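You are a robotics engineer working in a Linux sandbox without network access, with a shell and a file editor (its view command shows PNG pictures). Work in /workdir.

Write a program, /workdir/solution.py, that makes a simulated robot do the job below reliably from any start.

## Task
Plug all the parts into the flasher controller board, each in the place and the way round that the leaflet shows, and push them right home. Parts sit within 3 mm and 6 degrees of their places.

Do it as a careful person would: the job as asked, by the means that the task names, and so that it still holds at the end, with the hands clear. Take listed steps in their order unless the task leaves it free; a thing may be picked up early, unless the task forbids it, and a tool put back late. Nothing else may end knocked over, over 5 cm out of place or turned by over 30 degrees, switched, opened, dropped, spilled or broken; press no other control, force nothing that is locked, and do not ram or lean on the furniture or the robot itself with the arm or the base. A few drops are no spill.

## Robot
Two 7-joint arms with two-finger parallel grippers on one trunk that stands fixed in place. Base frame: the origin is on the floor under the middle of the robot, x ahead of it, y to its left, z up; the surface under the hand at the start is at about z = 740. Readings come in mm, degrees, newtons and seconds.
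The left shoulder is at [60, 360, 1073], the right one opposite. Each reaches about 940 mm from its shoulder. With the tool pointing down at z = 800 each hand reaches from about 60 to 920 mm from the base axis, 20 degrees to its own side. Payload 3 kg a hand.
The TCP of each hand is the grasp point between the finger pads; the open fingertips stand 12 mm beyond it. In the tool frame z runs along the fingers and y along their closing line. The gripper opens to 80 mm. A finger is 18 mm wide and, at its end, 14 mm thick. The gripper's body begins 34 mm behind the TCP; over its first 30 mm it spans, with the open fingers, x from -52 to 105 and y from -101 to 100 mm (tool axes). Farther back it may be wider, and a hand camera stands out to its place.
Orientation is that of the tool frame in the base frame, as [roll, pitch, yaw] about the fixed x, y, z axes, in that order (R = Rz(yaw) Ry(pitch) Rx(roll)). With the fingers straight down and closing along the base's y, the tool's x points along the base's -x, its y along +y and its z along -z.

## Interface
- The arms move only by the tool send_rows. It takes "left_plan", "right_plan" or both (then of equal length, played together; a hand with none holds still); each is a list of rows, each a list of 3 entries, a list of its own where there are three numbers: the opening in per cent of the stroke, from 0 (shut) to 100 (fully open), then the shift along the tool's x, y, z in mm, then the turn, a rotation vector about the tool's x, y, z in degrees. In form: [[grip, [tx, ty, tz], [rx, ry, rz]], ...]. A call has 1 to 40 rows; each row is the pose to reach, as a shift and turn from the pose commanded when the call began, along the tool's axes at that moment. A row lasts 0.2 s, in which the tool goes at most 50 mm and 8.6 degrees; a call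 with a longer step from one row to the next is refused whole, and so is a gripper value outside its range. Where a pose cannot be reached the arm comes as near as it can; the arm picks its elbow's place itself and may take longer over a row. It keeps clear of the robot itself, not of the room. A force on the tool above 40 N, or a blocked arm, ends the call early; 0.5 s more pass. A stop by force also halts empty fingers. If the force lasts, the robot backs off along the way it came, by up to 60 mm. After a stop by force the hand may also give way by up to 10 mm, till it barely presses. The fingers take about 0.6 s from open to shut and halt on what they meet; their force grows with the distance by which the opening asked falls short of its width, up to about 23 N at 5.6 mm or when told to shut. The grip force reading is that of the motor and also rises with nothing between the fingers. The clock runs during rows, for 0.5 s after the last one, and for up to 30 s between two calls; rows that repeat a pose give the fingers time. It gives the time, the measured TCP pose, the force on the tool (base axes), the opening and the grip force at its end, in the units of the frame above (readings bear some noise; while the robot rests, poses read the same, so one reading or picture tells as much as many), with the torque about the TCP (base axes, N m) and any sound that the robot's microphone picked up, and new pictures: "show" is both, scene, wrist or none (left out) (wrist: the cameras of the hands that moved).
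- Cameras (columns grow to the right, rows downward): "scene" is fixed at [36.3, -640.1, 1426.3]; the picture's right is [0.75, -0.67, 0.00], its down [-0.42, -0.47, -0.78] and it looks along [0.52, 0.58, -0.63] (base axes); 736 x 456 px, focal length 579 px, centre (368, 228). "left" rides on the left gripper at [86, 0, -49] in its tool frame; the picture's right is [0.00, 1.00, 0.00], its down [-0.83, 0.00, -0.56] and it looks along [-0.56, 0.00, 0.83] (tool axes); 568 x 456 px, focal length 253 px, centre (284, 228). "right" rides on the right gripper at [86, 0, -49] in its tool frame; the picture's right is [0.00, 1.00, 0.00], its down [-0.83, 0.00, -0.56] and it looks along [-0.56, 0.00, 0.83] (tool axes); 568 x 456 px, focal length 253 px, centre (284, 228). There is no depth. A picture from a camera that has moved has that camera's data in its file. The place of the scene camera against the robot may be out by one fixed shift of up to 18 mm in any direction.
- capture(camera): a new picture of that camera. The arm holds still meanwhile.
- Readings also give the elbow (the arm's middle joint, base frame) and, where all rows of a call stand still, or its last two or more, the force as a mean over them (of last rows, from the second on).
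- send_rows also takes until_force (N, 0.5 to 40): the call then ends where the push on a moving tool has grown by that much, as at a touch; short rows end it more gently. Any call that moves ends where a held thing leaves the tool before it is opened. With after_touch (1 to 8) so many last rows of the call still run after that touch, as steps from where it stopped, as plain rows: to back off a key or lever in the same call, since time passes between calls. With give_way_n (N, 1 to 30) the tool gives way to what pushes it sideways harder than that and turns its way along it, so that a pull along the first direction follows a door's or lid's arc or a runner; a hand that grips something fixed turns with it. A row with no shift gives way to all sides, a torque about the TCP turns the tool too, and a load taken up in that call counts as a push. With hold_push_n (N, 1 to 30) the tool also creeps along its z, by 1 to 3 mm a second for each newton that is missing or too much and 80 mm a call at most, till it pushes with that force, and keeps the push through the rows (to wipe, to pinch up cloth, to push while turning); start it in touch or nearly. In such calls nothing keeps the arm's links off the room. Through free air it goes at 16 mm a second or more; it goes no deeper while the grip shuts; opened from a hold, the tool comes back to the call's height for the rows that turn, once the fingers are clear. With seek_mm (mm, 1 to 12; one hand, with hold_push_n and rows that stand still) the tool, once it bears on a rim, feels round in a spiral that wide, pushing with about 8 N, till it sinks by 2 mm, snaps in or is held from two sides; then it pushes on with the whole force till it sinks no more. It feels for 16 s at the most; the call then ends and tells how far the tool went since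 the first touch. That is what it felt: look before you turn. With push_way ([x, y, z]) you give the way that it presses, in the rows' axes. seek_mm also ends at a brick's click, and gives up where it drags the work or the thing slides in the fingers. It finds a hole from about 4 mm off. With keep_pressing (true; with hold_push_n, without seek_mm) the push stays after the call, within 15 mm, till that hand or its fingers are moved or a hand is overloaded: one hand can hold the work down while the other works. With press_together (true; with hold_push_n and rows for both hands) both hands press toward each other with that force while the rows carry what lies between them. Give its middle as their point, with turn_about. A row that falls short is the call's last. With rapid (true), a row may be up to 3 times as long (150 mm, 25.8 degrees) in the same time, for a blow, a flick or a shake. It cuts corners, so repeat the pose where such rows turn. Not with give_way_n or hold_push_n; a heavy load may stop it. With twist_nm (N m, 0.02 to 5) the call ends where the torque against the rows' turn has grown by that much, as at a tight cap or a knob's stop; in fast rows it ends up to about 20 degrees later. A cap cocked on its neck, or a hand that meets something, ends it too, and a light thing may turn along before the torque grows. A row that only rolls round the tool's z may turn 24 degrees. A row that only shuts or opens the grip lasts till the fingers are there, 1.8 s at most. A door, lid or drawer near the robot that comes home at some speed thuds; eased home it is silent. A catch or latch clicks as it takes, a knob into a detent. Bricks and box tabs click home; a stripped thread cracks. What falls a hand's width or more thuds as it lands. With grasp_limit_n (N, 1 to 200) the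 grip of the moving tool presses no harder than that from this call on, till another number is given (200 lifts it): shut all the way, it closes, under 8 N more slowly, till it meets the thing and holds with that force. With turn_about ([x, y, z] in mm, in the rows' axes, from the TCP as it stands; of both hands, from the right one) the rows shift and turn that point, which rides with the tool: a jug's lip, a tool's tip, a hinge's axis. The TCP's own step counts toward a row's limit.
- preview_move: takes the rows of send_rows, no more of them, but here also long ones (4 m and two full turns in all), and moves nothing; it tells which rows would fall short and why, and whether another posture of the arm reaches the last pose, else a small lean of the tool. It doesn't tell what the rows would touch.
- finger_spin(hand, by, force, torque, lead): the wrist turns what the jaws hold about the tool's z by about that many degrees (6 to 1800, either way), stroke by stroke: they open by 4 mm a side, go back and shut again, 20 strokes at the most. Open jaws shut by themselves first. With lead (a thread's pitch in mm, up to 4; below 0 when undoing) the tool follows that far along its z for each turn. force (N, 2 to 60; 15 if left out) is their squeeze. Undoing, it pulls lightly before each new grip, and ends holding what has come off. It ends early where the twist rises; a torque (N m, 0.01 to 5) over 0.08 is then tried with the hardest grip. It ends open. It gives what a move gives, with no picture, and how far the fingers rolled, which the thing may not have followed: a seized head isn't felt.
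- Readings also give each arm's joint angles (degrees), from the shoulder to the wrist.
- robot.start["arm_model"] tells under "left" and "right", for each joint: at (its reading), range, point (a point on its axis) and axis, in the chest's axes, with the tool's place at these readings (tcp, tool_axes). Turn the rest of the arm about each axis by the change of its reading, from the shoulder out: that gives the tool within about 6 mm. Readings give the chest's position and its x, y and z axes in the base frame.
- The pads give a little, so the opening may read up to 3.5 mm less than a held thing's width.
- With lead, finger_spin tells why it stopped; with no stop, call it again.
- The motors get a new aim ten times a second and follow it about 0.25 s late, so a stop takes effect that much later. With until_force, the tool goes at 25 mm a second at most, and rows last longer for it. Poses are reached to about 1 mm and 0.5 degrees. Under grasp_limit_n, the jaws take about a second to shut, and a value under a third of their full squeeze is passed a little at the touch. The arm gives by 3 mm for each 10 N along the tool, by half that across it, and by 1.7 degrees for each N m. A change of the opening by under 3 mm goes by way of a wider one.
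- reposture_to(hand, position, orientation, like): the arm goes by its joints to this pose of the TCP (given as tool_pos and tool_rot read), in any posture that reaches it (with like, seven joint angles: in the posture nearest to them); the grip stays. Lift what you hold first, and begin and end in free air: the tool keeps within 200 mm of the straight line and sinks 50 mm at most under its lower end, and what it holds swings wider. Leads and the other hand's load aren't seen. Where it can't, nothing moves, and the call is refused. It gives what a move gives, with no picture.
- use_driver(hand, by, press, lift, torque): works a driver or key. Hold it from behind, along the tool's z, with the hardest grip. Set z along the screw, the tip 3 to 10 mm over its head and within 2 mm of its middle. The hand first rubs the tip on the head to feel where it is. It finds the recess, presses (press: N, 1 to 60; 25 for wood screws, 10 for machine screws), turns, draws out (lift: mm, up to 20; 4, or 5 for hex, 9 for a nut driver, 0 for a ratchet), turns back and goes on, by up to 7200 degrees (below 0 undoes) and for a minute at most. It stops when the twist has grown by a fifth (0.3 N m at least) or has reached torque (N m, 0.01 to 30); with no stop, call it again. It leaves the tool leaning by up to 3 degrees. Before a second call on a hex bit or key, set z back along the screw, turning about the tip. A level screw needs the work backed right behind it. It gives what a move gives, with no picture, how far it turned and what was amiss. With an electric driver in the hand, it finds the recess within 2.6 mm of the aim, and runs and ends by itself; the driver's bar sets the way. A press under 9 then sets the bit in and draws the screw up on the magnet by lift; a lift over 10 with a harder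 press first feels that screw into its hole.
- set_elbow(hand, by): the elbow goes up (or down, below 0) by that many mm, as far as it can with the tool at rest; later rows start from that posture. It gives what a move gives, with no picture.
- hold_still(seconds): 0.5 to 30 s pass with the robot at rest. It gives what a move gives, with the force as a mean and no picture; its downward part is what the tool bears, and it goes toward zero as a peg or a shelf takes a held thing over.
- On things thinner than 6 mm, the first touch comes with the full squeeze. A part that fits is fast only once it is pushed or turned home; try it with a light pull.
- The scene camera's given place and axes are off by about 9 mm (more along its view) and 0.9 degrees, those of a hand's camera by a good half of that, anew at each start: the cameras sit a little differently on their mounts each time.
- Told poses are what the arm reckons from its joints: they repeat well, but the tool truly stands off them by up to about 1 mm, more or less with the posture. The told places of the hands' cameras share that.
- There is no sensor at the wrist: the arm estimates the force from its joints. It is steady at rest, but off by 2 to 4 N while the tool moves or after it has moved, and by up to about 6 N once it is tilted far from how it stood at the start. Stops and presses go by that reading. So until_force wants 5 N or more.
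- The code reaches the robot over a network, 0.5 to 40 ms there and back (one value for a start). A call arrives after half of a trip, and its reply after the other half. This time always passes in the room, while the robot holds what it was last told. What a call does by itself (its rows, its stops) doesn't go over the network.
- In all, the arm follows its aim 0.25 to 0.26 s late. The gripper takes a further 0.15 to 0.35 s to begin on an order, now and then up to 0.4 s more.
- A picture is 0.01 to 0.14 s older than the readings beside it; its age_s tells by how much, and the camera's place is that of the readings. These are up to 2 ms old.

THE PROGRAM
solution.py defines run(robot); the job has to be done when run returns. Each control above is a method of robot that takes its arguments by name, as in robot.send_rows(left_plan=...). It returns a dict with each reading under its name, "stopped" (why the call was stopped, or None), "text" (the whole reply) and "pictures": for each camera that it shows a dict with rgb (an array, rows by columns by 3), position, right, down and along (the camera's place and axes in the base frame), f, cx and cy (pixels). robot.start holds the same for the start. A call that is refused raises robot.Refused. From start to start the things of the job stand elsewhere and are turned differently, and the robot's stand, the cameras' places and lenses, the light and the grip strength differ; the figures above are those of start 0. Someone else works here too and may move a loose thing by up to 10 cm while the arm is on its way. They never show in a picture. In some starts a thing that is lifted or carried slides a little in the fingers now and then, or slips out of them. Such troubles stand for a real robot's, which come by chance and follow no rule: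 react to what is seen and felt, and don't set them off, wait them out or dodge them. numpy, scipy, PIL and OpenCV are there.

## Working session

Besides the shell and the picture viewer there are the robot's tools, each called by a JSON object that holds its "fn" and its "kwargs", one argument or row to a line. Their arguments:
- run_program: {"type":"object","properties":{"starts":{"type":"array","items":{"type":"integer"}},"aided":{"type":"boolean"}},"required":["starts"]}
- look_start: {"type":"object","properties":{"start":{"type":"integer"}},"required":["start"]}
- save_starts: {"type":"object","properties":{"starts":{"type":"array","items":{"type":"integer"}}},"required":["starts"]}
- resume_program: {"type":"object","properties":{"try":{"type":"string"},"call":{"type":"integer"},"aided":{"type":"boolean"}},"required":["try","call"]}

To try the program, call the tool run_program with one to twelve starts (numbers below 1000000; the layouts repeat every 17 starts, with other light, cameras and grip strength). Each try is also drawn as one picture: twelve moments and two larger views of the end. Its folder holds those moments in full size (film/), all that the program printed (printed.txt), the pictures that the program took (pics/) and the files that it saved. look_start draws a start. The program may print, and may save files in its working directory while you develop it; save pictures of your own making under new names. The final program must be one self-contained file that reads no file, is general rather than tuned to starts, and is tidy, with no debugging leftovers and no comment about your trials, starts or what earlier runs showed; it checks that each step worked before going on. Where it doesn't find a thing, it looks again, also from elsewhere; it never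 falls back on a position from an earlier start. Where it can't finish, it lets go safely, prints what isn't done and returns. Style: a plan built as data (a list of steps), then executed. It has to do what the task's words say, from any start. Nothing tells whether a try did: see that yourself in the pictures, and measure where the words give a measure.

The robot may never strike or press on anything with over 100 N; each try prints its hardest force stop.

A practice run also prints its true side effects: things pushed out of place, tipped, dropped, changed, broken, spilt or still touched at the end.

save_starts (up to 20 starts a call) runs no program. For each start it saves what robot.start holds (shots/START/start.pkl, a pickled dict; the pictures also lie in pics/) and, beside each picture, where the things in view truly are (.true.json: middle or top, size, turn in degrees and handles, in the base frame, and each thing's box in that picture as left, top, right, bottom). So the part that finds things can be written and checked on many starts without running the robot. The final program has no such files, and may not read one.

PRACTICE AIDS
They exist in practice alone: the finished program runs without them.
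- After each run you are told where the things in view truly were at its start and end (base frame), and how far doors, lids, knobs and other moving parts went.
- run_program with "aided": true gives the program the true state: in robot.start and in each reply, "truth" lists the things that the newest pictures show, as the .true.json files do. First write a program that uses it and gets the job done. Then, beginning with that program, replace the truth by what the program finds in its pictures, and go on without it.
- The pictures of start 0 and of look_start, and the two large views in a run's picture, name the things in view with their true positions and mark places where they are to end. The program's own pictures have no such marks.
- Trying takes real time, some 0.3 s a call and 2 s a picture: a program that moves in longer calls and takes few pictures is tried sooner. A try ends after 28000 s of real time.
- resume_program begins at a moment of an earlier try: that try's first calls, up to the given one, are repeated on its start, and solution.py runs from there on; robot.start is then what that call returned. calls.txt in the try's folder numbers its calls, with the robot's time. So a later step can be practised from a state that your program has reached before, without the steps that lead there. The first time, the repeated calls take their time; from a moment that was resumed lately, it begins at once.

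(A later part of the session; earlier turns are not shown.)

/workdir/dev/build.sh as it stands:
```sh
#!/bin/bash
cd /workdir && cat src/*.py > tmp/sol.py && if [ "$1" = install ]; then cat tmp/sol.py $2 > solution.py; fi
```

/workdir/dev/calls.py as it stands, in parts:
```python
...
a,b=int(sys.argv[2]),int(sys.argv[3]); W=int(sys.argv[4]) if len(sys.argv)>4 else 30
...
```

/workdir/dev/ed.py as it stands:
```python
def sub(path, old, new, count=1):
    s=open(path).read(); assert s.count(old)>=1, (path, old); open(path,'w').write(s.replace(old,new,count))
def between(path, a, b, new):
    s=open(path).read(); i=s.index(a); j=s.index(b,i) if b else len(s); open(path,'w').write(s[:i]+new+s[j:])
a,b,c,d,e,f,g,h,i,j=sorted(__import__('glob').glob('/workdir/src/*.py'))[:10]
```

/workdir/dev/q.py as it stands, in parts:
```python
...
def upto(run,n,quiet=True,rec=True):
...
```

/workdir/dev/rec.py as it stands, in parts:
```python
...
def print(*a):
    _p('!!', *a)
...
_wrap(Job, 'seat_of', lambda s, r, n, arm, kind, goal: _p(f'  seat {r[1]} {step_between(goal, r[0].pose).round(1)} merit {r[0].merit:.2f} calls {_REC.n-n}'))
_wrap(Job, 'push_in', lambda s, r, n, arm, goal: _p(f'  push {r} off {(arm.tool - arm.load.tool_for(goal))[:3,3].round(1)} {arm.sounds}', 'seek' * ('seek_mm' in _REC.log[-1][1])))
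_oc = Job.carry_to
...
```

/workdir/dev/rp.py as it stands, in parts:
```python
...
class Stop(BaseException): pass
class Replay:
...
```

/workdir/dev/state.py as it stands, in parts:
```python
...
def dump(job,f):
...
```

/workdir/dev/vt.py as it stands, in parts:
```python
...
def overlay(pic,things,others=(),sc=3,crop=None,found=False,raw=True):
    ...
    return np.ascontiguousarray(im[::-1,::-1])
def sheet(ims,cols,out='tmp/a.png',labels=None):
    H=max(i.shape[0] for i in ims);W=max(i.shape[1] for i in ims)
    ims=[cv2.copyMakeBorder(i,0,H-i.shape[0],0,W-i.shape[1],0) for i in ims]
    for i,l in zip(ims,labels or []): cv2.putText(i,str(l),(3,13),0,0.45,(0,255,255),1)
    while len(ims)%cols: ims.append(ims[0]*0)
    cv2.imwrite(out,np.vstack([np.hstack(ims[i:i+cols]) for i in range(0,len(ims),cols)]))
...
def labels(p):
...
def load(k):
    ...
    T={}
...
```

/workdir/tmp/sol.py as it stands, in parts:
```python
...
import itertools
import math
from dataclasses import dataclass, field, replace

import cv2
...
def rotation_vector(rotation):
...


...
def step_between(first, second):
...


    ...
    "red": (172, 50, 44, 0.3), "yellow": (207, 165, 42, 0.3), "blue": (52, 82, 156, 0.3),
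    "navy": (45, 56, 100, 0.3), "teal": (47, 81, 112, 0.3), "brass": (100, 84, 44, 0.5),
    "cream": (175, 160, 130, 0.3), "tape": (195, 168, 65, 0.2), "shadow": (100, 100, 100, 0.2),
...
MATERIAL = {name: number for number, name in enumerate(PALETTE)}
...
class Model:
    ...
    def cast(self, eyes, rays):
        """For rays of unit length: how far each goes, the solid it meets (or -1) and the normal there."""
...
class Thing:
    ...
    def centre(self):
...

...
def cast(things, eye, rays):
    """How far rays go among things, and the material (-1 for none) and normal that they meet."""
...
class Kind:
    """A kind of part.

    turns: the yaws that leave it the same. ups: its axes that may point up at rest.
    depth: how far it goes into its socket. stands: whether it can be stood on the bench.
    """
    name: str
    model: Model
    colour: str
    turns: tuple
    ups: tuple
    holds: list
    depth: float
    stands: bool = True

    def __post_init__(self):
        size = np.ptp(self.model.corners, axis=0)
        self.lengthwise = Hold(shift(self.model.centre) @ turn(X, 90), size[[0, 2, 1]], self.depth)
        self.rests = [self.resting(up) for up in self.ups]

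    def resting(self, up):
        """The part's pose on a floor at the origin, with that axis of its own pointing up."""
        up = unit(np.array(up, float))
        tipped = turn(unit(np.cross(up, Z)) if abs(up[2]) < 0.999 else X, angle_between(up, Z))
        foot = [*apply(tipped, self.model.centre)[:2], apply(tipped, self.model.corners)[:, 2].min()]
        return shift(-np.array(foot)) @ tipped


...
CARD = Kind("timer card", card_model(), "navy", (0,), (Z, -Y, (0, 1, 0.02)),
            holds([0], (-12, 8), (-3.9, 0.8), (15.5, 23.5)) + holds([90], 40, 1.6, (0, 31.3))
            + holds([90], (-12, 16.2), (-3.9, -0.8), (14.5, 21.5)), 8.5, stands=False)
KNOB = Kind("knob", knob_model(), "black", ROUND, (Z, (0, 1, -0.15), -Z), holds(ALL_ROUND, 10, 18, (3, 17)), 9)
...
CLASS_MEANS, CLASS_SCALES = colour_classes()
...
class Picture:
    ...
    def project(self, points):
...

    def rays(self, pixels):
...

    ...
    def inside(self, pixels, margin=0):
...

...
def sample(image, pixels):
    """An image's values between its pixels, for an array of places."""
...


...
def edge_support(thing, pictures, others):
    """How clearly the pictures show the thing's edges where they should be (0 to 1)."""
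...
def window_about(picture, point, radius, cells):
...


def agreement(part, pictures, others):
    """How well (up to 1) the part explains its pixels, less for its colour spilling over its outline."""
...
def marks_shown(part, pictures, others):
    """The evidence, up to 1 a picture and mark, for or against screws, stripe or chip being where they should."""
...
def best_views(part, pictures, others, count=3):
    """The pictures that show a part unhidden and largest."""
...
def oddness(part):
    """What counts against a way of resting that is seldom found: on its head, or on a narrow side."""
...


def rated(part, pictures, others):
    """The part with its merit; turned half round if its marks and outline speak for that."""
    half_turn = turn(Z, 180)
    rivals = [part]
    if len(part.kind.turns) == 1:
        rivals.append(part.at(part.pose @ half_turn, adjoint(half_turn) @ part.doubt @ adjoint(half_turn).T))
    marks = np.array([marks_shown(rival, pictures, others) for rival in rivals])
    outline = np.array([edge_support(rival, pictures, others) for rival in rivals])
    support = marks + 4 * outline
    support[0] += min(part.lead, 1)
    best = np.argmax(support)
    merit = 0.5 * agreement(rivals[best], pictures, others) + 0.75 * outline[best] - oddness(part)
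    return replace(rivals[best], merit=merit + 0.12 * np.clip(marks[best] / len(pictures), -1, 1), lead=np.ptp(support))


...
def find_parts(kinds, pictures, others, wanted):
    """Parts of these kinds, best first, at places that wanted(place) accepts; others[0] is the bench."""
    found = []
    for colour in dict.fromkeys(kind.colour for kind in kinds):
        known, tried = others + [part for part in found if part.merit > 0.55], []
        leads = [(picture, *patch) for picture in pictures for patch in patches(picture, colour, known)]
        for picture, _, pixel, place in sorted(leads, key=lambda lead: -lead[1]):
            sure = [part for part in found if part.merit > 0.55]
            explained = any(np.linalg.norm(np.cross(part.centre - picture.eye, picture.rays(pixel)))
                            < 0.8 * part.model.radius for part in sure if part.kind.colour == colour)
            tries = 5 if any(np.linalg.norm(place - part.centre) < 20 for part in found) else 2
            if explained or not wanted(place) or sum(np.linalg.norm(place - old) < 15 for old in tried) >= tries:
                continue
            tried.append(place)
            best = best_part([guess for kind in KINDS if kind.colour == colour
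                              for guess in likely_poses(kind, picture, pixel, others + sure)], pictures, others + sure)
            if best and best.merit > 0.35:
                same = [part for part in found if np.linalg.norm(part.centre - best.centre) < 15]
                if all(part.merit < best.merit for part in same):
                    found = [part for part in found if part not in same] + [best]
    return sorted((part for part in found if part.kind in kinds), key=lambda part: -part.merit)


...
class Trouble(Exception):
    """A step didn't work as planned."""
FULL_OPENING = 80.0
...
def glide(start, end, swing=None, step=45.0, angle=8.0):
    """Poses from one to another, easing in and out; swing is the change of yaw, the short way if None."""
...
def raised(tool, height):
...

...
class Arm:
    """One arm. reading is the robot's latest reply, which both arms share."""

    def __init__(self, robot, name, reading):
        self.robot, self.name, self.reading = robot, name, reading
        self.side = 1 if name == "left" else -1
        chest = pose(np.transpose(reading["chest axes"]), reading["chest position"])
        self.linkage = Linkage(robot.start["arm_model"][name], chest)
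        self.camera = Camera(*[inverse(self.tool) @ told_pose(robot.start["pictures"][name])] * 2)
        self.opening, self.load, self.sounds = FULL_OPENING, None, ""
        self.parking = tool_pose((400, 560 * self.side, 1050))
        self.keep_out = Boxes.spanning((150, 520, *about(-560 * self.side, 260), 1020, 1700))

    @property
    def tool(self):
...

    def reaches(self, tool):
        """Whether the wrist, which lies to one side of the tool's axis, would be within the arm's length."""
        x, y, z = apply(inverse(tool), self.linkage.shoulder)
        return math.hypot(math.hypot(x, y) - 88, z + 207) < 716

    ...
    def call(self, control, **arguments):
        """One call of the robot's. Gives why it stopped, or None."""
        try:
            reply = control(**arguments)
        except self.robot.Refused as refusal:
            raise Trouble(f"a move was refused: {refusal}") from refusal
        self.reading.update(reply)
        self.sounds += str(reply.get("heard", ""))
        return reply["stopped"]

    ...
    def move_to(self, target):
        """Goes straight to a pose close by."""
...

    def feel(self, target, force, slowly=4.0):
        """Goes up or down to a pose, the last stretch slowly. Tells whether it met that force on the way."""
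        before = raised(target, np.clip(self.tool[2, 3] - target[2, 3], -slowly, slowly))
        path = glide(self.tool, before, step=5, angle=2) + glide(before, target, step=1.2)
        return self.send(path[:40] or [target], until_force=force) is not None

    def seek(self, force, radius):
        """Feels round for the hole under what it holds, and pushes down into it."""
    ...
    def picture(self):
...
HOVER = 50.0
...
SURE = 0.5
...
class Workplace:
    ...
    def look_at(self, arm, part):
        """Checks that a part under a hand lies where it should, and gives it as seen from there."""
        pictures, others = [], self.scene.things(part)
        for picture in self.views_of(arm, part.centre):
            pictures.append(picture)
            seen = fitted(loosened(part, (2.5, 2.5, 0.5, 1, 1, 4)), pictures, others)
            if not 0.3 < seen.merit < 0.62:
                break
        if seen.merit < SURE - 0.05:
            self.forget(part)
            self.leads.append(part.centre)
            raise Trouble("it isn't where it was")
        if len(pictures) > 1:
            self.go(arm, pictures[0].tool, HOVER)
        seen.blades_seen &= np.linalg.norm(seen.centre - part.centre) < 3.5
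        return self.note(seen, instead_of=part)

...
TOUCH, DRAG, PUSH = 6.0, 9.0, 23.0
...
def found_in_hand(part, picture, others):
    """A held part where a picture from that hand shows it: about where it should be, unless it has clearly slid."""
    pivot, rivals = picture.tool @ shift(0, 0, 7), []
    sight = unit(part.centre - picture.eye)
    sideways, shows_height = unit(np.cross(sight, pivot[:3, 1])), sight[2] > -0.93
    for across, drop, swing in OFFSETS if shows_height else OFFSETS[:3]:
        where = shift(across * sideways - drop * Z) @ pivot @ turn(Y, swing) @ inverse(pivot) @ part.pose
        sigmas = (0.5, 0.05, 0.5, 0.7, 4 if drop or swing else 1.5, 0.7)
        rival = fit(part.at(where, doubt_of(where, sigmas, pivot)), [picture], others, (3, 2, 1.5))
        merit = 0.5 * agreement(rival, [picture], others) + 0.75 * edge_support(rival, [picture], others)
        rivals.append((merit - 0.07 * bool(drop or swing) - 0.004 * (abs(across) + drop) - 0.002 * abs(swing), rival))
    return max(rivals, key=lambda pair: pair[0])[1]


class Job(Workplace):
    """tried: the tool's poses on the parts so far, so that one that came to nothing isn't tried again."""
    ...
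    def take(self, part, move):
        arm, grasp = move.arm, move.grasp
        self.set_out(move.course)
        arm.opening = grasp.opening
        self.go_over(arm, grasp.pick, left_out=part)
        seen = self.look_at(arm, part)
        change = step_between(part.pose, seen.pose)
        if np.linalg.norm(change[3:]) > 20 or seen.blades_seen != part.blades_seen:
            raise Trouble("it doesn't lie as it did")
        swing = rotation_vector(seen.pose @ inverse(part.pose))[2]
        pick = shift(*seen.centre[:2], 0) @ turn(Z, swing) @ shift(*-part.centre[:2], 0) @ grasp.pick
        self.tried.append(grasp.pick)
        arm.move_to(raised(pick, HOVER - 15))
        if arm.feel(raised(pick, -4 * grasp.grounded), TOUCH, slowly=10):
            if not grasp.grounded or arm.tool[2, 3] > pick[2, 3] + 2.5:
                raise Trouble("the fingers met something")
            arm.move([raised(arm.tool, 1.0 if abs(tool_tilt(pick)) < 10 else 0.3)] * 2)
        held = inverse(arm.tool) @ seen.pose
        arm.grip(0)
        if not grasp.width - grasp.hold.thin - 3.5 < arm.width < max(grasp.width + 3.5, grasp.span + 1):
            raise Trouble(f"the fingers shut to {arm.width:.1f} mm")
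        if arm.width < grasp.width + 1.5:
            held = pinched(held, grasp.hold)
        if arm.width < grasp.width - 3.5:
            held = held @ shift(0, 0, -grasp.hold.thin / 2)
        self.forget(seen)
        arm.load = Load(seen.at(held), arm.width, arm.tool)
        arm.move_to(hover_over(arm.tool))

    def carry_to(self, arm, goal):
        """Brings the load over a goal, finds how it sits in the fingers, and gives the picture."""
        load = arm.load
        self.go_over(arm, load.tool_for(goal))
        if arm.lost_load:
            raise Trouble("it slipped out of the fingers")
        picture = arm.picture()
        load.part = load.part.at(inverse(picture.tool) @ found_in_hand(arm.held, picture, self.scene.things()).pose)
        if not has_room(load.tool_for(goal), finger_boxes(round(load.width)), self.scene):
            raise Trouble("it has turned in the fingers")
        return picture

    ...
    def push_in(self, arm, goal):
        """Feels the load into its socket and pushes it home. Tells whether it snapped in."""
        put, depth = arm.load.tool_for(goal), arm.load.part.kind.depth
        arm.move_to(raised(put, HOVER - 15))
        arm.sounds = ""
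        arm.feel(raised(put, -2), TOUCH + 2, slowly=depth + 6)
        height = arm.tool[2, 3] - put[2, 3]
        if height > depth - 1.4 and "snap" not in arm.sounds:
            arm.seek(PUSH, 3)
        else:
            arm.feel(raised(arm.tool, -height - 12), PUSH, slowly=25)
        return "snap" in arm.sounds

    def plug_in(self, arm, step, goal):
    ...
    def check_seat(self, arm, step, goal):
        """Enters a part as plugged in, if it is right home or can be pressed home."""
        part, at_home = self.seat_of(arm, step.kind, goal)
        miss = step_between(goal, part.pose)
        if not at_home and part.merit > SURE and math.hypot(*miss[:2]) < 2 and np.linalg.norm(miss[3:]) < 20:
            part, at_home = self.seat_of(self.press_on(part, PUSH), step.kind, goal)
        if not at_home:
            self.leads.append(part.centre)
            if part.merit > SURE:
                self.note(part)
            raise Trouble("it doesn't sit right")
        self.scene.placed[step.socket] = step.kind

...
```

View /workdir/tmp/pv.png

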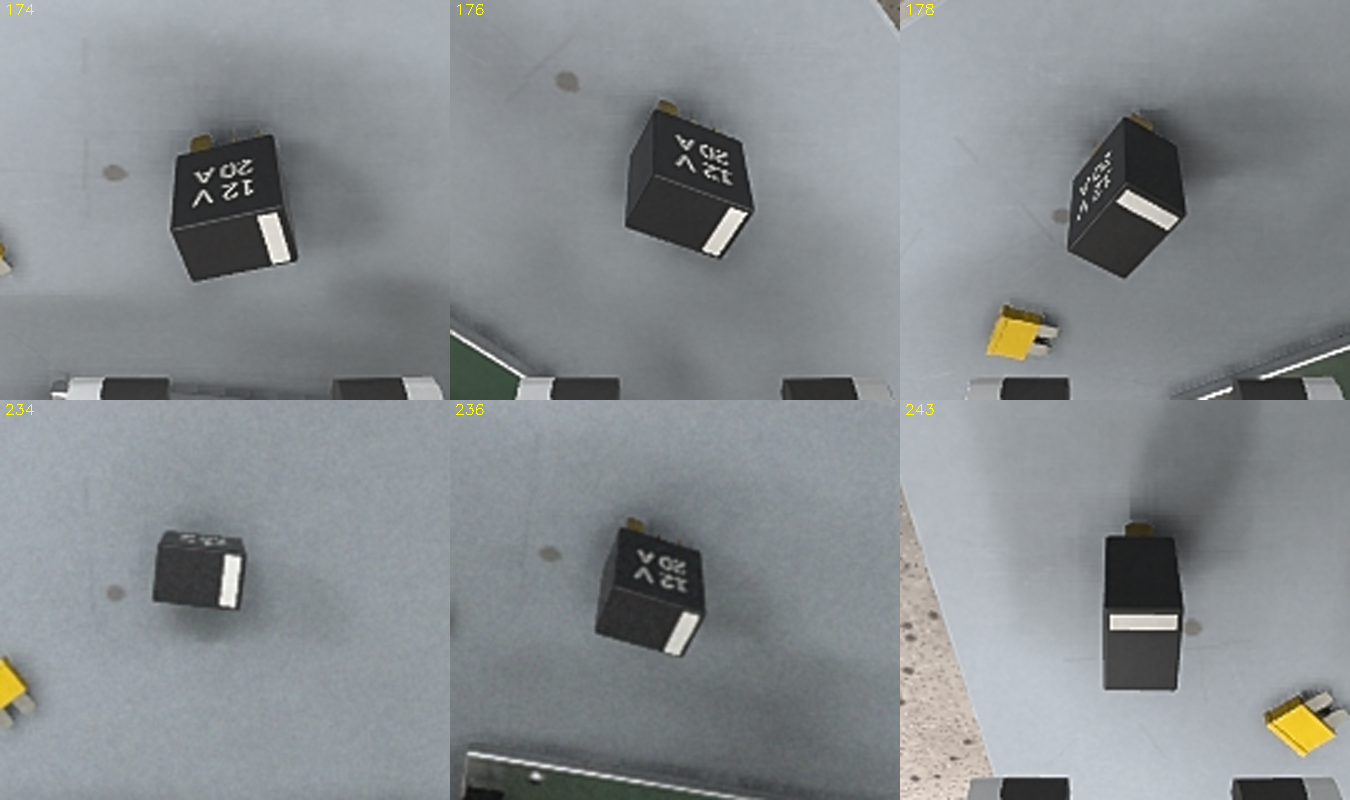

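```bash
cd /workdir; cp -r src tmp/src_v7; cd dev; python3 - <<'EOF'
from ed import *
# the hand's fit
sub(j,"sigmas = (0.5, 0.05, 0.5, 0.7, 4 if drop or swing else 1.5, 0.7)","sigmas = (0.5, 0.002, 0.5, 0.2, 4 if drop or swing else 1.5, 0.1)")
# snap and pop
sub(g,"""self.opening, self.load, self.sounds = FULL_OPENING, None, \"\"""","self.opening, self.load, self.snapped = FULL_OPENING, None, False")
sub(g,"""        self.sounds += str(reply.get("heard", ""))
""","""        for sound in re.findall("snap|pop", str(reply.get("heard", ""))):
            self.snapped = sound == "snap"
""")
sub(g,'''"""One arm. reading is the robot's latest reply, which both arms share."""''','''"""One arm.

    reading: the robot's latest reply, which both arms share.
    snapped: whether a part was heard to snap into its socket, and not to pop out again.
    """''')
sub(a,"import math\n","import math\nimport re\n")
sub(j,"""        arm.sounds = ""
        arm.feel(raised(put, -2), TOUCH + 2, slowly=depth + 6)
        height = arm.tool[2, 3] - put[2, 3]
        if height > depth - 1.4 and "snap" not in arm.sounds:
            arm.seek(PUSH, 3)
        else:
            arm.feel(raised(arm.tool, -height - 12), PUSH, slowly=25)
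        return "snap" in arm.sounds
""","""        arm.snapped = False
        arm.feel(raised(put, -2), TOUCH + 2, slowly=depth + 6)
        height = arm.tool[2, 3] - put[2, 3]
        if not arm.snapped and height > depth - 1.4:
            arm.seek(PUSH, 3)
        elif not arm.snapped:
            arm.feel(raised(arm.tool, -height - 12), PUSH, slowly=25)
        return arm.snapped
""")
sub(j,"""        if not at_home and part.merit > SURE and""","""        if not (at_home and arm.snapped) and part.merit > SURE and""")
# doubtful fits
sub(f,"""            sure = [part for part in found if part.merit > 0.55]
""","""            sure = [part for part in found if part.merit > (0.7 if math.dist(place, part.centre) < 25 else 0.55)]
""")
sub(i,"""            if not 0.3 < seen.merit < 0.62:
                break
""","""            if not 0.3 < seen.merit < 0.62:
                break
        else:
            rivals = find_parts([part.kind], pictures, others, lambda place: math.dist(place, part.centre) < 25)
            seen = next((rival for rival in rivals if rival.merit > max(seen.merit, SURE) + 0.1), seen)
""")
sub(j,"""        seen = self.look_at(arm, part)
        change = step_between(part.pose, seen.pose)
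        if np.linalg.norm(change[3:]) > 20 or seen.blades_seen != part.blades_seen:
""","""        self.tried.append(grasp.pick)
        seen = self.look_at(arm, part)
        turned = np.linalg.norm(step_between(part.pose, seen.pose)[3:])
        if turned > 20 or math.dist(seen.centre, part.centre) > 8 or seen.blades_seen != part.blades_seen:
""")
sub(j,"""        self.tried.append(grasp.pick)
        arm.move_to(raised(pick, HOVER - 15))""","""        arm.move_to(raised(pick, HOVER - 15))""")
EOF
cd ..; sed -i 's/{arm.sounds}/{"".join(str(e[2].get("heard") or "") for e in _REC.log[n+1:])}/; ' dev/rec.py; grep -n "sounds\|heard" dev/rec.py src/*; sed -n '/TIMER/,/RELAY 1/p' runs/018_start102/log.txt | cut -c1-150
```

```text
dev/rec.py:51:_wrap(Job, 'push_in', lambda s, r, n, arm, goal: _p(f'  push {r} off {(arm.tool - arm.load.tool_for(goal))[:3,3].round(1)} {"".join(str(e[2].get("heard") or "") for e in _REC.log[n+1:])}', 'seek' * ('seek_mm' in _REC.log[-1][1])))
src/g_arm.py:116:    snapped: whether a part was heard to snap into its socket, and not to pop out again.
src/g_arm.py:181:        for sound in re.findall("snap|pop", str(reply.get("heard", ""))):
[199] TIMER [ 574. -306.  768.] up 1.0 r>(-267,-0|-270,1 w5+9)
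[208]   look [-1.   1.4  1.5] merit 0.47 lead 2.7 calls 6
[214]   held [ 1.2 -0.9  0. ] [0.2 0.5 1.4] true [0.8 0.7 1.1]
[217]   push True off [0.6 0.4 1. ] snap 
[220]   seat True [-0.6  0.4  0.3  2.   1.9  1.6] merit 0.55 calls 1
[220] RELAY 1 [656.  33. 759.] up 1.0 l>(-8,-0|-90,-1 w16+9)
```

```bash
cd /workdir; cat > dev/w3.py <<'EOF'
# w3.py RUN call : overlays of the look_at that ends at or after that call (old sources needed for replay)
from q import *
run=sys.argv[1]; N=int(sys.argv[2])
of=sol.fitted; last={}
def fitted_(guess,pictures,others):
    r=of(guess,pictures,others); last.update(r=r,p=list(pictures),o=others,g=guess); return r
sol.fitted=fitted_
job,R=upto(run,N)
r,P,O=last['r'],last['p'],last['o']
print(r.kind.name,r.centre.round(1),r.merit,rotation_vector(r.pose).round(1))
for p in P: print('agree %.2f outline %.2f marks %.2f'%(agreement(r,[p],O),edge_support(r,[p],O),marks_shown(r,[p],O)), 'alone',round(of(last['g'],[p],O).merit,2),of(last['g'],[p],O).centre.round(1))
sheet([overlay(p,[r],O,sc=3,crop=70) for p in P]+[cv2.resize(labels(p)[tuple(slice(c-70,c+70) for c in p.project(r.centre).astype(int)[::-1])][::-1,::-1].copy(),None,fx=3,fy=3,interpolation=0) for p in P],3,'tmp/a.png')
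EOF
sed -n 40,44p dev/vt.py; cat tmp/src_v7/*.py > tmp/sol.py; python3 dev/calls.py 018_start102 200 209 | cut -c1-120; timeout 500 python3 dev/w3.py 018_start102 208
```

```text
def labels(p):
    l=likelihoods(p.features).argmax(2); im=SHOW[l][...,::-1].copy(); im[cv2.resize(p.clear,None,fx=4,fy=4)[:456,:568]<.5]//=3
    return np.ascontiguousarray(im[::-1,::-1])
NAME={'orange terminal plug':'orange plug','green terminal plug':'green plug','black knob':'knob'}
def load(k):
200 r 380.8 6 g27  [499.5, -72.9, 999.4] [-180.    0. -140.] F [0.9, 0.3, 1.7] w 21.6  
201 r reposture [500.1, -304.4, 999.9] None
202 r 385.3 7 g19  [574.0, -304.5, 834.1] [-180.   -0.  -87.] F [-0.7, 2.6, 1.9] w 15.6  
203 capture right []
204 r 387.3 7 g19  [574.4, -306.0, 838.5] [180.  -0. -47.] F [-3.6, 2.9, 3.4] w 15.6  
205 capture right []
206 r 390.6 13 g19  [574.3, -306.8, 838.6] [ 180.    0. -127.] F [-1.7, 0.0, 0.9] w 15.6  
207 capture right []
208 r 392.9 8 g19  [573.0, -302.6, 834.8] [180.   0. -87.] F [0.3, 1.1, 2.8] w 15.6  
209 r 393.8 2 g19  [573.3, -302.8, 818.5] [-180.   -0.  -87.] F [0.3, 2.1, 1.3] w 15.6  
timer card [ 573.  -304.7  769.9] 0.47569497361149105 [  2.4  -0.9 -86.5]
agree 0.24 outline 0.27 marks 1.00 alone 0.49 [ 573.5 -305.1  769.5]
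agree 0.50 outline 0.39 marks 0.00 alone 0.6 [ 572.5 -304.4  769.5]
agree 0.26 outline 0.38 marks -0.68 alone 0.29 [ 576.4 -304.2  769.7]
```

View /workdir/tmp/a.png

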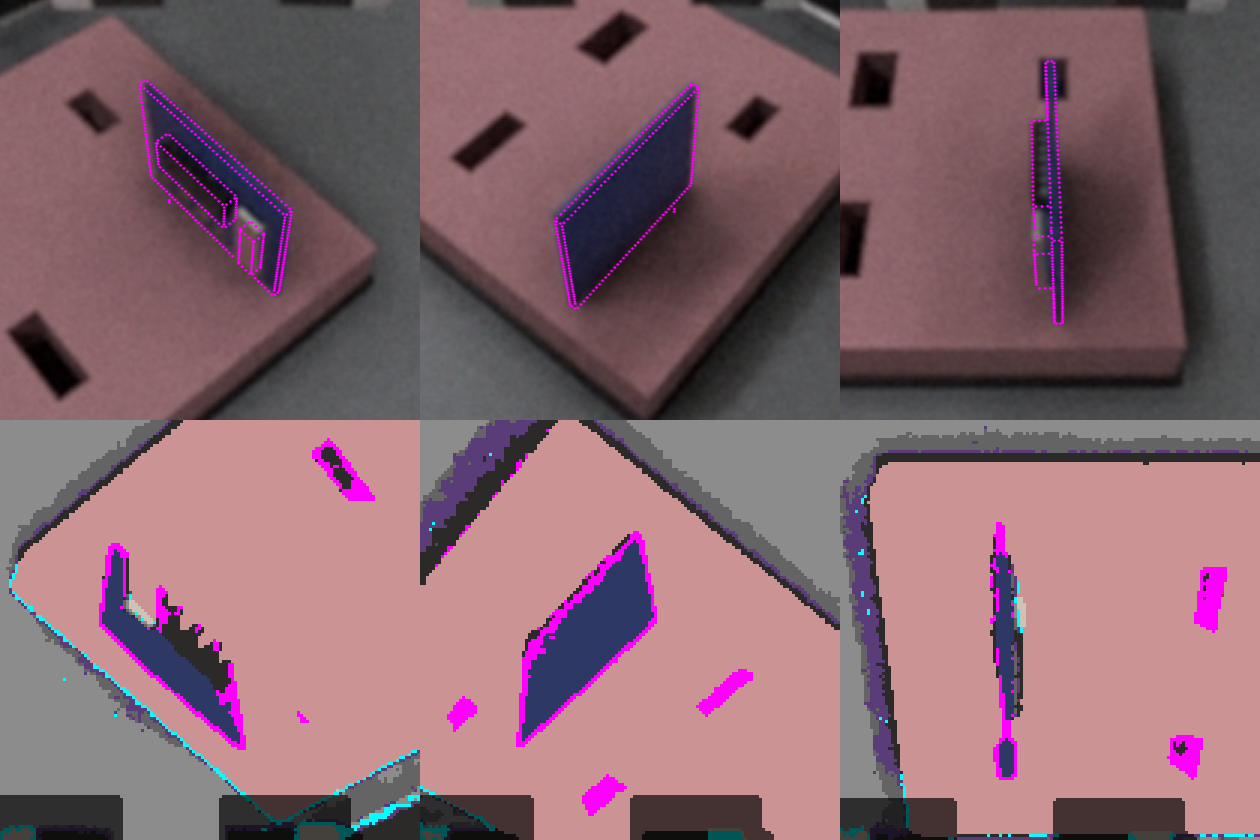

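```bash
cd /workdir; cat > dev/w4.py <<'EOF'
# colours of the parts' bodies in the close looks, and the pictures for later tests
from q import *
def job(run):
    rows=[]; o=sol.Job.look_at; of=sol.fitted; last={}
    def fitted_(guess,pictures,others):
        r=of(guess,pictures,others); last.update(r=r,p=list(pictures),o=others); return r
    def look(s,arm,part):
        r=o(s,arm,part)
        for p in last['p']:
            px=window_about(p,r.centre,r.model.radius,64).reshape(-1,2); d,m,nrm=cast([r],p.eye,p.rays(px))
            ok=(d<cast([*last['o'],*p.hand],p.eye,p.rays(px))[0])&(m==MATERIAL[r.kind.colour])&p.inside(px)
            ok=cv2.erode(np.uint8(ok).reshape(64,64),np.ones((3,3))).ravel()>0
            F=sample(p.features,px)
            for up,sel in(('up',nrm[:,2]>0.7),('side',nrm[:,2]<0.3)):
                if (ok&sel).sum()>20: rows.append((run,r.kind.name,up,np.median(F[ok&sel],axis=0),r.merit,agreement(r,[p],last['o']),float(p.raw.mean())))
        return r
    sol.Job.look_at=look; sol.fitted=fitted_
    with contextlib.redirect_stdout(io.StringIO()):
        try: sol.run(Replay(run))
        except Stop: pass
    sol.Job.look_at=o; sol.fitted=of
    return rows
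if __name__=='__main__':
    from multiprocessing import Pool
    with Pool(2) as pool: rows=sum(pool.map(job,sys.argv[1:],1),[])
    pickle.dump(rows,open('tmp/w4.pkl','wb'))
EOF
cat tmp/src_v7/*.py > tmp/sol.py; (timeout 3000 python3 dev/w4.py 018_start102 018_start110 018_start114 018_start109 018_start105 018_start103 018_start107 018_start112 > tmp/w4.out 2>&1; echo done >> tmp/w4.out) & sleep 570; cat tmp/w4.out
```

```text
(no output)
```

```bash
cd /workdir; for i in $(seq 56); do grep -q done tmp/w4.out && break; sleep 10; done; cat tmp/w4.out; python3 - <<'EOF'
import pickle,numpy as np,collections,sys
sys.path.insert(0,'/workdir/tmp'); import sol
rows=pickle.load(open('/workdir/tmp/w4.pkl','rb'))
np.set_printoptions(suppress=True,precision=2)
G=collections.defaultdict(list)
for run,k,up,f,m,a,lv in rows: G[k,up].append([*f,a])
K={k.name:k for k in sol.KINDS}
for key in sorted(G):
    D=np.array(G[key]); print(key,len(D),'class',sol.CLASS_MEANS[sol.MATERIAL[K[key[0]].colour]],'mean',D.mean(0),'sd',D.std(0),'min',D.min(0)[2:])
for r in rows:
    if r[1]=='timer card': print(r[0],r[2],r[3],round(r[4],2),round(r[5],2),round(r[6]))
EOF
```

```text
done
('blue fuse', 'side') 14 class [-0.26 -0.88  4.76] mean [-0.2  -0.72  4.35  0.71] sd [0.05 0.1  0.18 0.07] min [4.   0.61]
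('blue fuse', 'up') 16 class [-0.26 -0.88  4.76] mean [-0.25 -0.85  4.79  0.72] sd [0.06 0.12 0.07 0.07] min [4.7  0.61]
('buzzer', 'side') 18 class [0.05 0.1  5.37] mean [0.05 0.12 5.1  0.83] sd [0.01 0.01 0.15 0.08] min [4.77 0.53]
('buzzer', 'up') 18 class [0.05 0.1  5.37] mean [0.06 0.13 5.37 0.83] sd [0.   0.01 0.13 0.08] min [5.13 0.53]
('green plug', 'side') 40 class [-0.52  0.37  4.57] mean [-0.48  0.34  4.52  0.8 ] sd [0.06 0.03 0.16 0.04] min [4.05 0.69]
('green plug', 'up') 43 class [-0.52  0.37  4.57] mean [-0.51  0.38  4.85  0.8 ] sd [0.04 0.02 0.09 0.04] min [4.63 0.69]
('knob', 'side') 8 class [0.03 0.04 4.13] mean [0.03 0.04 4.05 0.78] sd [0.01 0.03 0.04 0.08] min [3.99 0.56]
('knob', 'up') 8 class [0.03 0.04 4.13] mean [0.04 0.05 4.21 0.78] sd [0.01 0.02 0.04 0.08] min [4.16 0.56]
('orange plug', 'side') 9 class [0.73 0.9  4.76] mean [0.75 0.93 4.63 0.8 ] sd [0.08 0.09 0.19 0.08] min [4.37 0.59]
('orange plug', 'up') 9 class [0.73 0.9  4.76] mean [0.74 0.99 5.03 0.8 ] sd [0.05 0.09 0.08 0.08] min [4.91 0.59]
('red fuse', 'side') 13 class [1.12 0.71 4.69] mean [0.93 0.58 4.36 0.78] sd [0.16 0.09 0.18 0.03] min [4.01 0.71]
('red fuse', 'up') 16 class [1.12 0.71 4.69] mean [1.2  0.77 4.72 0.79] sd [0.15 0.09 0.08 0.04] min [4.53 0.71]
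('relay', 'side') 25 class [0.03 0.04 4.13] mean [0.02 0.02 4.12 0.72] sd [0.01 0.02 0.05 0.06] min [3.98 0.52]
('relay', 'up') 26 class [0.03 0.04 4.13] mean [0.04 0.06 4.3  0.72] sd [0.01 0.01 0.08 0.06] min [4.14 0.52]
('timer card', 'side') 17 class [-0.13 -0.66  4.47] mean [ 0.01 -0.46  4.53  0.43] sd [0.06 0.11 0.16 0.19] min [4.34 0.12]
('timer card', 'up') 6 class [-0.13 -0.66  4.47] mean [-0.05 -0.52  4.72  0.27] sd [0.06 0.07 0.02 0.09] min [4.69 0.12]
('yellow fuse', 'side') 12 class [0.27 1.05 5.06] mean [0.27 0.96 4.69 0.78] sd [0.03 0.09 0.24 0.06] min [4.23 0.65]
('yellow fuse', 'up') 16 class [0.27 1.05 5.06] mean [0.3  1.18 5.08 0.79] sd [0.02 0.09 0.04 0.06] min [4.97 0.65]
018_start102 side [-0.03 -0.52  4.61] 0.47 0.24 92
018_start102 side [ 0.03 -0.47  4.39] 0.47 0.49 92
018_start110 side [-0.01 -0.48  4.35] 0.54 0.56 107
018_start110 side [ 0.02 -0.47  4.75] 0.54 0.27 124
018_start114 side [-0.02 -0.53  4.37] 0.53 0.62 93
018_start114 side [-0.04 -0.53  4.81] 0.53 0.24 101
018_start114 up [ 0.06 -0.39  4.76] 0.53 0.12 100
018_start114 side [ 0.18 -0.16  4.72] 0.53 0.12 100
018_start109 side [-0.04 -0.53  4.39] 0.59 0.64 108
018_start109 side [-0.03 -0.5   4.64] 0.59 0.28 102
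018_start109 up [-0.04 -0.54  4.7 ] 0.59 0.25 109
018_start109 side [ 0.1  -0.28  4.67] 0.59 0.25 109
018_start105 up [-0.07 -0.56  4.71] 0.66 0.25 110
018_start105 side [ 0.08 -0.29  4.72] 0.66 0.25 110
018_start105 side [-0.02 -0.52  4.36] 0.66 0.68 101
018_start103 up [-0.05 -0.51  4.69] 0.7 0.28 108
018_start103 side [ 0.04 -0.41  4.59] 0.7 0.28 108
018_start103 side [-0.   -0.5   4.34] 0.7 0.61 99
018_start103 side [ 0.   -0.48  4.36] 0.7 0.59 100
018_start107 up [-0.04 -0.53  4.71] 0.69 0.26 109
018_start107 side [-0.02 -0.53  4.41] 0.69 0.67 108
018_start112 up [-0.14 -0.62  4.72] 0.67 0.44 118
018_start112 side [-0.06 -0.62  4.51] 0.67 0.44 118
```

```bash
cd /workdir; cd dev; python3 - <<'EOF'
from ed import *
sub(b,'"navy": (45, 56, 100, 0.3)','"navy": (54, 61, 104, 0.3)')
EOF
cd ..; dev/build.sh; sed -i 's/        if math.dist(t\[.centre.\],p.centre)>3.2 or/        if p.merit<0.66 or math.dist(t["centre"],p.centre)>3.2 or/' dev/u8.py; timeout 580 python3 dev/u8.py 018_start102 018_start103 018_start110 018_start111 018_start112 018_start114 018_start109 018_start106 017_start8 017_start1 013_start13 017_start10
```

```text
018_start102 88s missing [] leads [[585.0, -471.0, 750.0]]
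   timer card [573.0, -306.0, 769.0] off [ 1.1 -0.2 -0.7] tilt 4/3 dyaw -0 merit 0.57
018_start103 94s missing [] leads []
   yellow fuse [686.0, -141.0, 742.0] off [ 0.3 -0.6  4.3] tilt 92/88 dyaw -1 merit 0.84
   timer card [709.0, -226.0, 769.0] off [ 0.  -0.2  0.1] tilt 4/3 dyaw -0 merit 0.63
018_start110 82s missing ['timer card'] leads [[613.0, -154.0, 768.0]]
018_start111 78s missing [] leads []
   green plug [717.0, 228.0, 748.0] off [-0.4  0.4  0.2] tilt 90/90 dyaw 18 merit 0.83
018_start112 78s missing [] leads [[694.0, -422.0, 750.0]]
   yellow fuse [398.0, -292.0, 742.0] off [ 0.4 -0.5  0.6] tilt 88/88 dyaw -1 merit 0.60
   timer card [716.0, -293.0, 769.0] off [ 0.8 -0.  -0.4] tilt 3/3 dyaw 0 merit 0.52
018_start114 82s missing [] leads [[644.0, -322.0, 748.0]]
   timer card [625.0, -165.0, 769.0] off [-0.1 -0.3 -0.4] tilt 4/3 dyaw 0 merit 0.56
018_start109 54s missing [] leads [[796.0, -479.0, 748.0]]
   green plug [625.0, 162.0, 748.0] off [-0.3  0.3  0.3] tilt 90/90 dyaw -139 merit 0.79
   green plug [873.0, -323.0, 751.0] off [ 0.7 -0.3  0.8] tilt 0/0 dyaw -2 merit 0.66
   timer card [793.0, -333.0, 769.0] off [ 0.7  0.5 -0.2] tilt 4/3 dyaw 1 merit 0.52
018_start106 81s missing [] leads [[643.0, -271.0, 748.0]]
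   relay [480.0, 137.0, 748.0] off [-0.3  0.6  0.3] tilt 90/90 dyaw -0 merit 0.63
017_start8 77s missing ['timer card'] leads []
017_start1 84s missing [] leads []
   timer card [709.0, -226.0, 769.0] off [ 0.4 -0.4 -0.3] tilt 3/3 dyaw -0 merit 0.60
013_start13 78s missing [] leads []
   timer card [451.0, -164.0, 769.0] off [ 0.1 -0.6 -0.1] tilt 4/3 dyaw -0 merit 0.53
017_start10 72s missing ['timer card'] leads [[692.0, -423.0, 748.0], [710.0, -422.0, 748.0]]
   buzzer [439.0, -203.0, 752.0] off [ 0.3 -0.4  0.2] tilt 0/0 dyaw 37 merit 0.63
```

```bash
cd /workdir; cat > dev/w5.py <<'EOF'
# all candidates of the survey and the first search, with those that are no parts
from q import *
NAME={'green plug':'green terminal plug','orange plug':'orange terminal plug','knob':'black knob'}
def job(run):
    out=[]; ofp=sol.find_parts; R=Replay(run)
    def fp(kinds,pictures,others,wanted):
        r=ofp(kinds,pictures,others,wanted)
        T=[t for e in R.log[:60] if not isinstance(e[2],str) for t in e[2].get('truth') or []]
        for p in r:
            true=any(t['name']==NAME.get(p.kind.name,p.kind.name) and math.dist(t['centre'],p.centre)<8 for t in T)
            if not true or p.kind is CARD:
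                V=best_views(p,pictures,others,4)
                out.append(f"{len(pictures)} {'TRUE ' if true else 'false'} {p.kind.name} {p.centre.round()} {p.merit:.2f} agree {agreement(p,V,others):.2f} outline {edge_support(p,V,others):.2f}")
        return r
    def choose(s,step): raise Stop()
    oc=sol.Job.choose; sol.Job.choose=choose; sol.find_parts=fp
    with contextlib.redirect_stdout(io.StringIO()):
        try: sol.run(R)
        except Stop: pass
    sol.Job.choose=oc; sol.find_parts=ofp
    return run+'\n   '+'\n   '.join(out)
if __name__=='__main__':
    from multiprocessing import Pool
    with Pool(2) as pool:
        for o in pool.imap(job,sys.argv[1:]): print(o,flush=True)
EOF
timeout 580 python3 dev/w5.py 018_start102 018_start105 018_start110 018_start112 018_start114 018_start109 018_start106 017_start8 017_start10 017_start3
```

```text
018_start102
   14 TRUE  timer card [ 574. -306.  768.] 0.57 agree 0.38 outline 0.34
   14 false knob [ 585. -471.  750.] 0.37 agree 0.40 outline 0.23
018_start105
   14 TRUE  timer card [ 716. -303.  769.] 0.69 agree 0.48 outline 0.44
   14 false relay [ 779. -474.  748.] 0.36 agree 0.49 outline 0.17
018_start110
   14 TRUE  timer card [ 613. -154.  768.] 0.49 agree 0.25 outline 0.36
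018_start112
   14 TRUE  timer card [ 717. -293.  769.] 0.52 agree 0.28 outline 0.35
   14 false knob [ 694. -422.  750.] 0.35 agree 0.46 outline 0.16
018_start114
   14 TRUE  timer card [ 625. -165.  769.] 0.56 agree 0.36 outline 0.35
   14 false relay [ 644. -322.  748.] 0.38 agree 0.47 outline 0.19
018_start109
   10 TRUE  timer card [ 794. -332.  769.] 0.52 agree 0.27 outline 0.35
   10 false relay [ 796. -479.  748.] 0.43 agree 0.65 outline 0.17
018_start106
   14 TRUE  timer card [ 656. -131.  769.] 0.73 agree 0.52 outline 0.47
   14 false relay [ 643. -271.  748.] 0.35 agree 0.43 outline 0.20
017_start8
   
017_start10
   14 false relay [ 692. -423.  748.] 0.38 agree 0.55 outline 0.14
   14 false relay [ 710. -422.  748.] 0.36 agree 0.50 outline 0.15
017_start3
   14 TRUE  timer card [ 715. -303.  769.] 0.68 agree 0.49 outline 0.42
   14 false relay [ 902. -205.  787.] 0.38 agree 0.33 outline 0.28
   14 false relay [ 729. -465.  759.] 0.36 agree 0.40 outline 0.12
   14 false relay [436. -40. 748.] 0.36 agree 0.47 outline 0.15
```

```bash
cd /workdir; cd dev; python3 - <<'EOF'
from ed import *
sub(f,"""    merit = 0.5 * agreement(rivals[best], pictures, others) + 0.75 * outline[best] - oddness(part)
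""","""    merit = 0.5 * agreement(rivals[best], pictures, others) + 0.75 * outline[best] - oddness(part) + part.kind.faint
""")
sub(c,"""    depth: how far it goes into its socket. stands: whether it can be stood on the bench.
""","""    depth: how far it goes into its socket. stands: whether it can be stood on the bench.
    faint: how much merit it is allowed for showing little of itself in a picture.
""")
sub(c,"""    stands: bool = True
""","""    stands: bool = True
    faint: float = 0.0
""")
sub(c,"8.5, stands=False)","8.5, stands=False, faint=0.1)")
sub(g,'''    def feel(self, target, force, slowly=4.0):''','''    def feel(self, target, force, slowly=4.0, step=1.2):''')
sub(g,"glide(before, target, step=1.2)","glide(before, target, step=step)")
sub(j,"TOUCH, slowly=10):","TOUCH, slowly=8, step=0.6):")
EOF
cd ..; sed -n '/FUSE 1/,$p' runs/018_start130/log.txt | cut -c1-170; python3 dev/calls.py 018_start130 406 420 50 | cut -c1-170
```

```text
[384] FUSE 1 [839. 311. 742.] up 0.0 l~(-106,-0|-0,-0 w19+9)
[389]   look [ 0.2 -1.4 -0.2] merit 0.88 lead 0.0 calls 1
[396]   held [-0.5 -0.  -0.6] [-0.2 -0.7 -0.2] true [0.3 0.7 0.5]
[402]   look [-0.4 -0.3 -0. ] merit 0.90 lead 0.0 calls 1
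[402] FUSE 1 [533. 174. 742.] up 0.0 l>(-0,-30|-180,58 w19+9)
[406]   look [ 0.1 -0.2 -0. ] merit 0.89 lead 0.0 calls 1
[414]   held [0.4 0.2 1.1] [ 0.3 -1.1 -0.2] true [-2.  -0.7  1.5]
[417]   push False off [-1.6 -0.4 -8.1]  
[420] !! red fuse into FUSE 1: it slipped out of the fingers
[429]   looked 3 [643. 111.] doubts 0 missing [] last ('red fuse', array([649., 112., 792.]), np.float64(0.59))
[429] FUSE 1 [649. 112. 792.] up -0.9 l~(-1,22|0,-4 w19+9)
[438]   look [-0.1 -0.2  0.2] merit 0.58 lead 0.0 calls 6
[444]   held [-0.6  0.4 -0.3] [ 0.3 -0.8 -0.2] true [-0.3 -0.6  7.8]
[454] !! red fuse into FUSE 1: it isn't where it was
[461]   looked 3 [534. 110.] doubts 0 missing [] last ('red fuse', array([536., 109., 742.]), np.float64(0.94))
[461] FUSE 1 [536. 109. 742.] up 0.0 r>(-180,45|0,-44 w19+9)
[466]   look [-2.5  0.6  0.1] merit 0.97 lead 0.0 calls 1
[474]   held [1.2 0.  1.2] [ 1.6 -2.  -0.1] true [0.3 0.  0.3]
[477]   push True off [-1.   0.1 -6.8] snap seek
[480]   seat True [ 0.1  0.3  0.1 -0.3 -0.3 -0. ] merit 0.78 calls 1
[482] !! All the parts are plugged in.
406 capture left []
407 l 773.1 2 g35  [526.0, 174.5, 789.8] [-180.   30.  180.] F [-0.4, 0.4, 0.2] w 28.1  
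408 l 776.9 17 g35 {'until': 6.0} [524.2, 172.6, 754.7] [180.  30. 180.] F [0.2, -1.2, 0.1] w 28.1  stopped in row 17 (left hand): the force on the to
409 l 777.8 2 g35  [524.3, 172.6, 754.7] [180.  30. 180.] F [0.4, -1.1, 0.2] w 28.1  
410 l 779.1 2 g0  [524.2, 172.6, 754.7] [180.  30. 180.] F [0.7, -1.3, 0.1] w 18.3  
411 l 780.4 4 g0  [523.8, 173.2, 805.3] [180.  30. 180.] F [-0.8, -0.5, -1.4] w 18.3  
412 l 785.6 23 g0  [616.6, 119.1, 834.2] [-180.  -46.   24.] F [-0.8, -0.7, -1.4] w 17.9  
413 l 787.1 5 g0  [630.2, 110.6, 838.2] [180. -58.  -0.] F [-2.0, 0.5, -0.5] w 17.9  
414 capture left [('red fuse', [644.0, 111.0, 826.0], 90.0, 1)]
415 l 788.2 2 g0  [629.1, 109.8, 824.5] [-180.  -60.   -1.] F [-0.2, -0.2, 0.9] w 17.9  
416 l 791.8 18 g0 {'until': 8.0} [628.8, 111.0, 789.6] [180. -60.   0.] F [-1.3, 0.3, 0.2] w 0.0  stopped in row 16 (left hand): the held thing left
417 l 794.7 12 g0 {'until': 23.0} [627.2, 110.3, 780.5] [180. -60.   0.] F [-5.3, 1.5, 11.4] w 0.0  
418 l 795.8 3 g0  [628.6, 111.6, 801.5] [180. -60.   0.] F [-1.0, -0.7, -0.9] w 0.0  
419 l 796.7 2 g0  [627.1, 109.7, 805.8] [180. -60.  -0.] F [-1.7, 0.3, -0.5] w 0.0  
420 l 797.8 3 g0  [629.2, 111.0, 838.8] [180. -60.   0.] F [-1.3, -0.2, -0.4] w 0.0  
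```

```bash
cd /workdir; cd dev; python3 - <<'EOF'
from ed import *
sub(g,'''    def reaches(self, tool):''','''    def check_load(self):
        if self.lost_load:
            raise Trouble("it slipped out of the fingers")

    def reaches(self, tool):''')
sub(j,'''        if arm.lost_load:
            raise Trouble("it slipped out of the fingers")
        picture''','''        arm.check_load()
        picture''')
sub(j,'''        height = arm.tool[2, 3] - put[2, 3]
''','''        arm.check_load()
        height = arm.tool[2, 3] - put[2, 3]
''')
EOF
cd ..; dev/build.sh install dev/rec.py; timeout 570 python3 dev/rp.py 018_start107 2>&1 | cut -c1-150 | tail -50
```

```text
[31]   looked 14 False doubts 0 missing [] last ('buzzer', array([421., -85., 752.]), np.float64(0.65))
[31] stock 13 0.99 0.89 0.84 0.84 0.84 0.83 0.81 0.78 0.76 0.76 0.75 0.73 0.65 []
[31] 12 V IN [ 682. -223.  751.] up 1.0 r>(84,-0|-90,0 w14+9)
[35]   look [-1.3  1.4  0.3] merit 0.92 lead 3.6 calls 1
[42]   held [-0.1  0.2 -0.9] [ 0.   0.6 -0.1] true [-0.6  0.1 -0. ]
[45]   push True off [0.5 0.6 0.4] snap 
[48]   seat True [-0.4  0.   0.  -0.  -0.2 -0.3] merit 0.71 calls 1
[48] LAMP 1 [728.  48. 751.] up 1.0 l>(9,-0|-0,0 w16+9)
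[53]   look [-0.2 -0.3  0.2] merit 0.89 lead 4.5 calls 1
[59]   held [-0.2  0.1  0.3] [-0.1  0.5  0. ] true [-0.2 -0.  -0.7]
[62]   push True off [-0.1 -0.3 -0.3] snap 
[65]   seat True [ 0.4 -0.6  0.7  0.8 -0.7  0.1] merit 0.66 calls 1
[65] LAMP 2 [712. -56. 751.] up 1.0 l>(31,-0|-90,0 w14+9)
[69]   look [ 0.6 -0.1 -0.4] merit 0.89 lead 3.7 calls 1
[75]   held [0.2 0.2 0.1] [ 0.  -0.2 -0. ] true [ 0.4 -0.2 -0.4]
[78]   push True off [-0.  -0.6 -0.1] snap 
[81]   seat True [-0.4  0.2  0.9  1.1 -0.7  0. ] merit 0.69 calls 1
[81] LAMP 3 [745. 285. 751.] up 1.0 l>(-48,-0|-90,0 w14+9)
[85]   look [ 0.7 -0.6 -0.3] merit 0.91 lead 3.8 calls 1
[91]   held [ 0.1 -0.2 -0.5] [ 0.  -1.8  0. ] true [ 0.5  0.2 -0.7]
[94]   push True off [-0.4 -0.9 -0.3] snap 
[97]   seat True [-0.9 -0.1  1.4 -0.1  2.2 -0.1] merit 0.65 calls 1
[97] TIMER [ 625. -216.  768.] up 1.0 r>(-270,-0|90,0 w5+9)
[102]   look [-1.1  1.5  0.2] merit 0.72 lead 3.9 calls 1
DIVERGED at 104 capture send_rows
```

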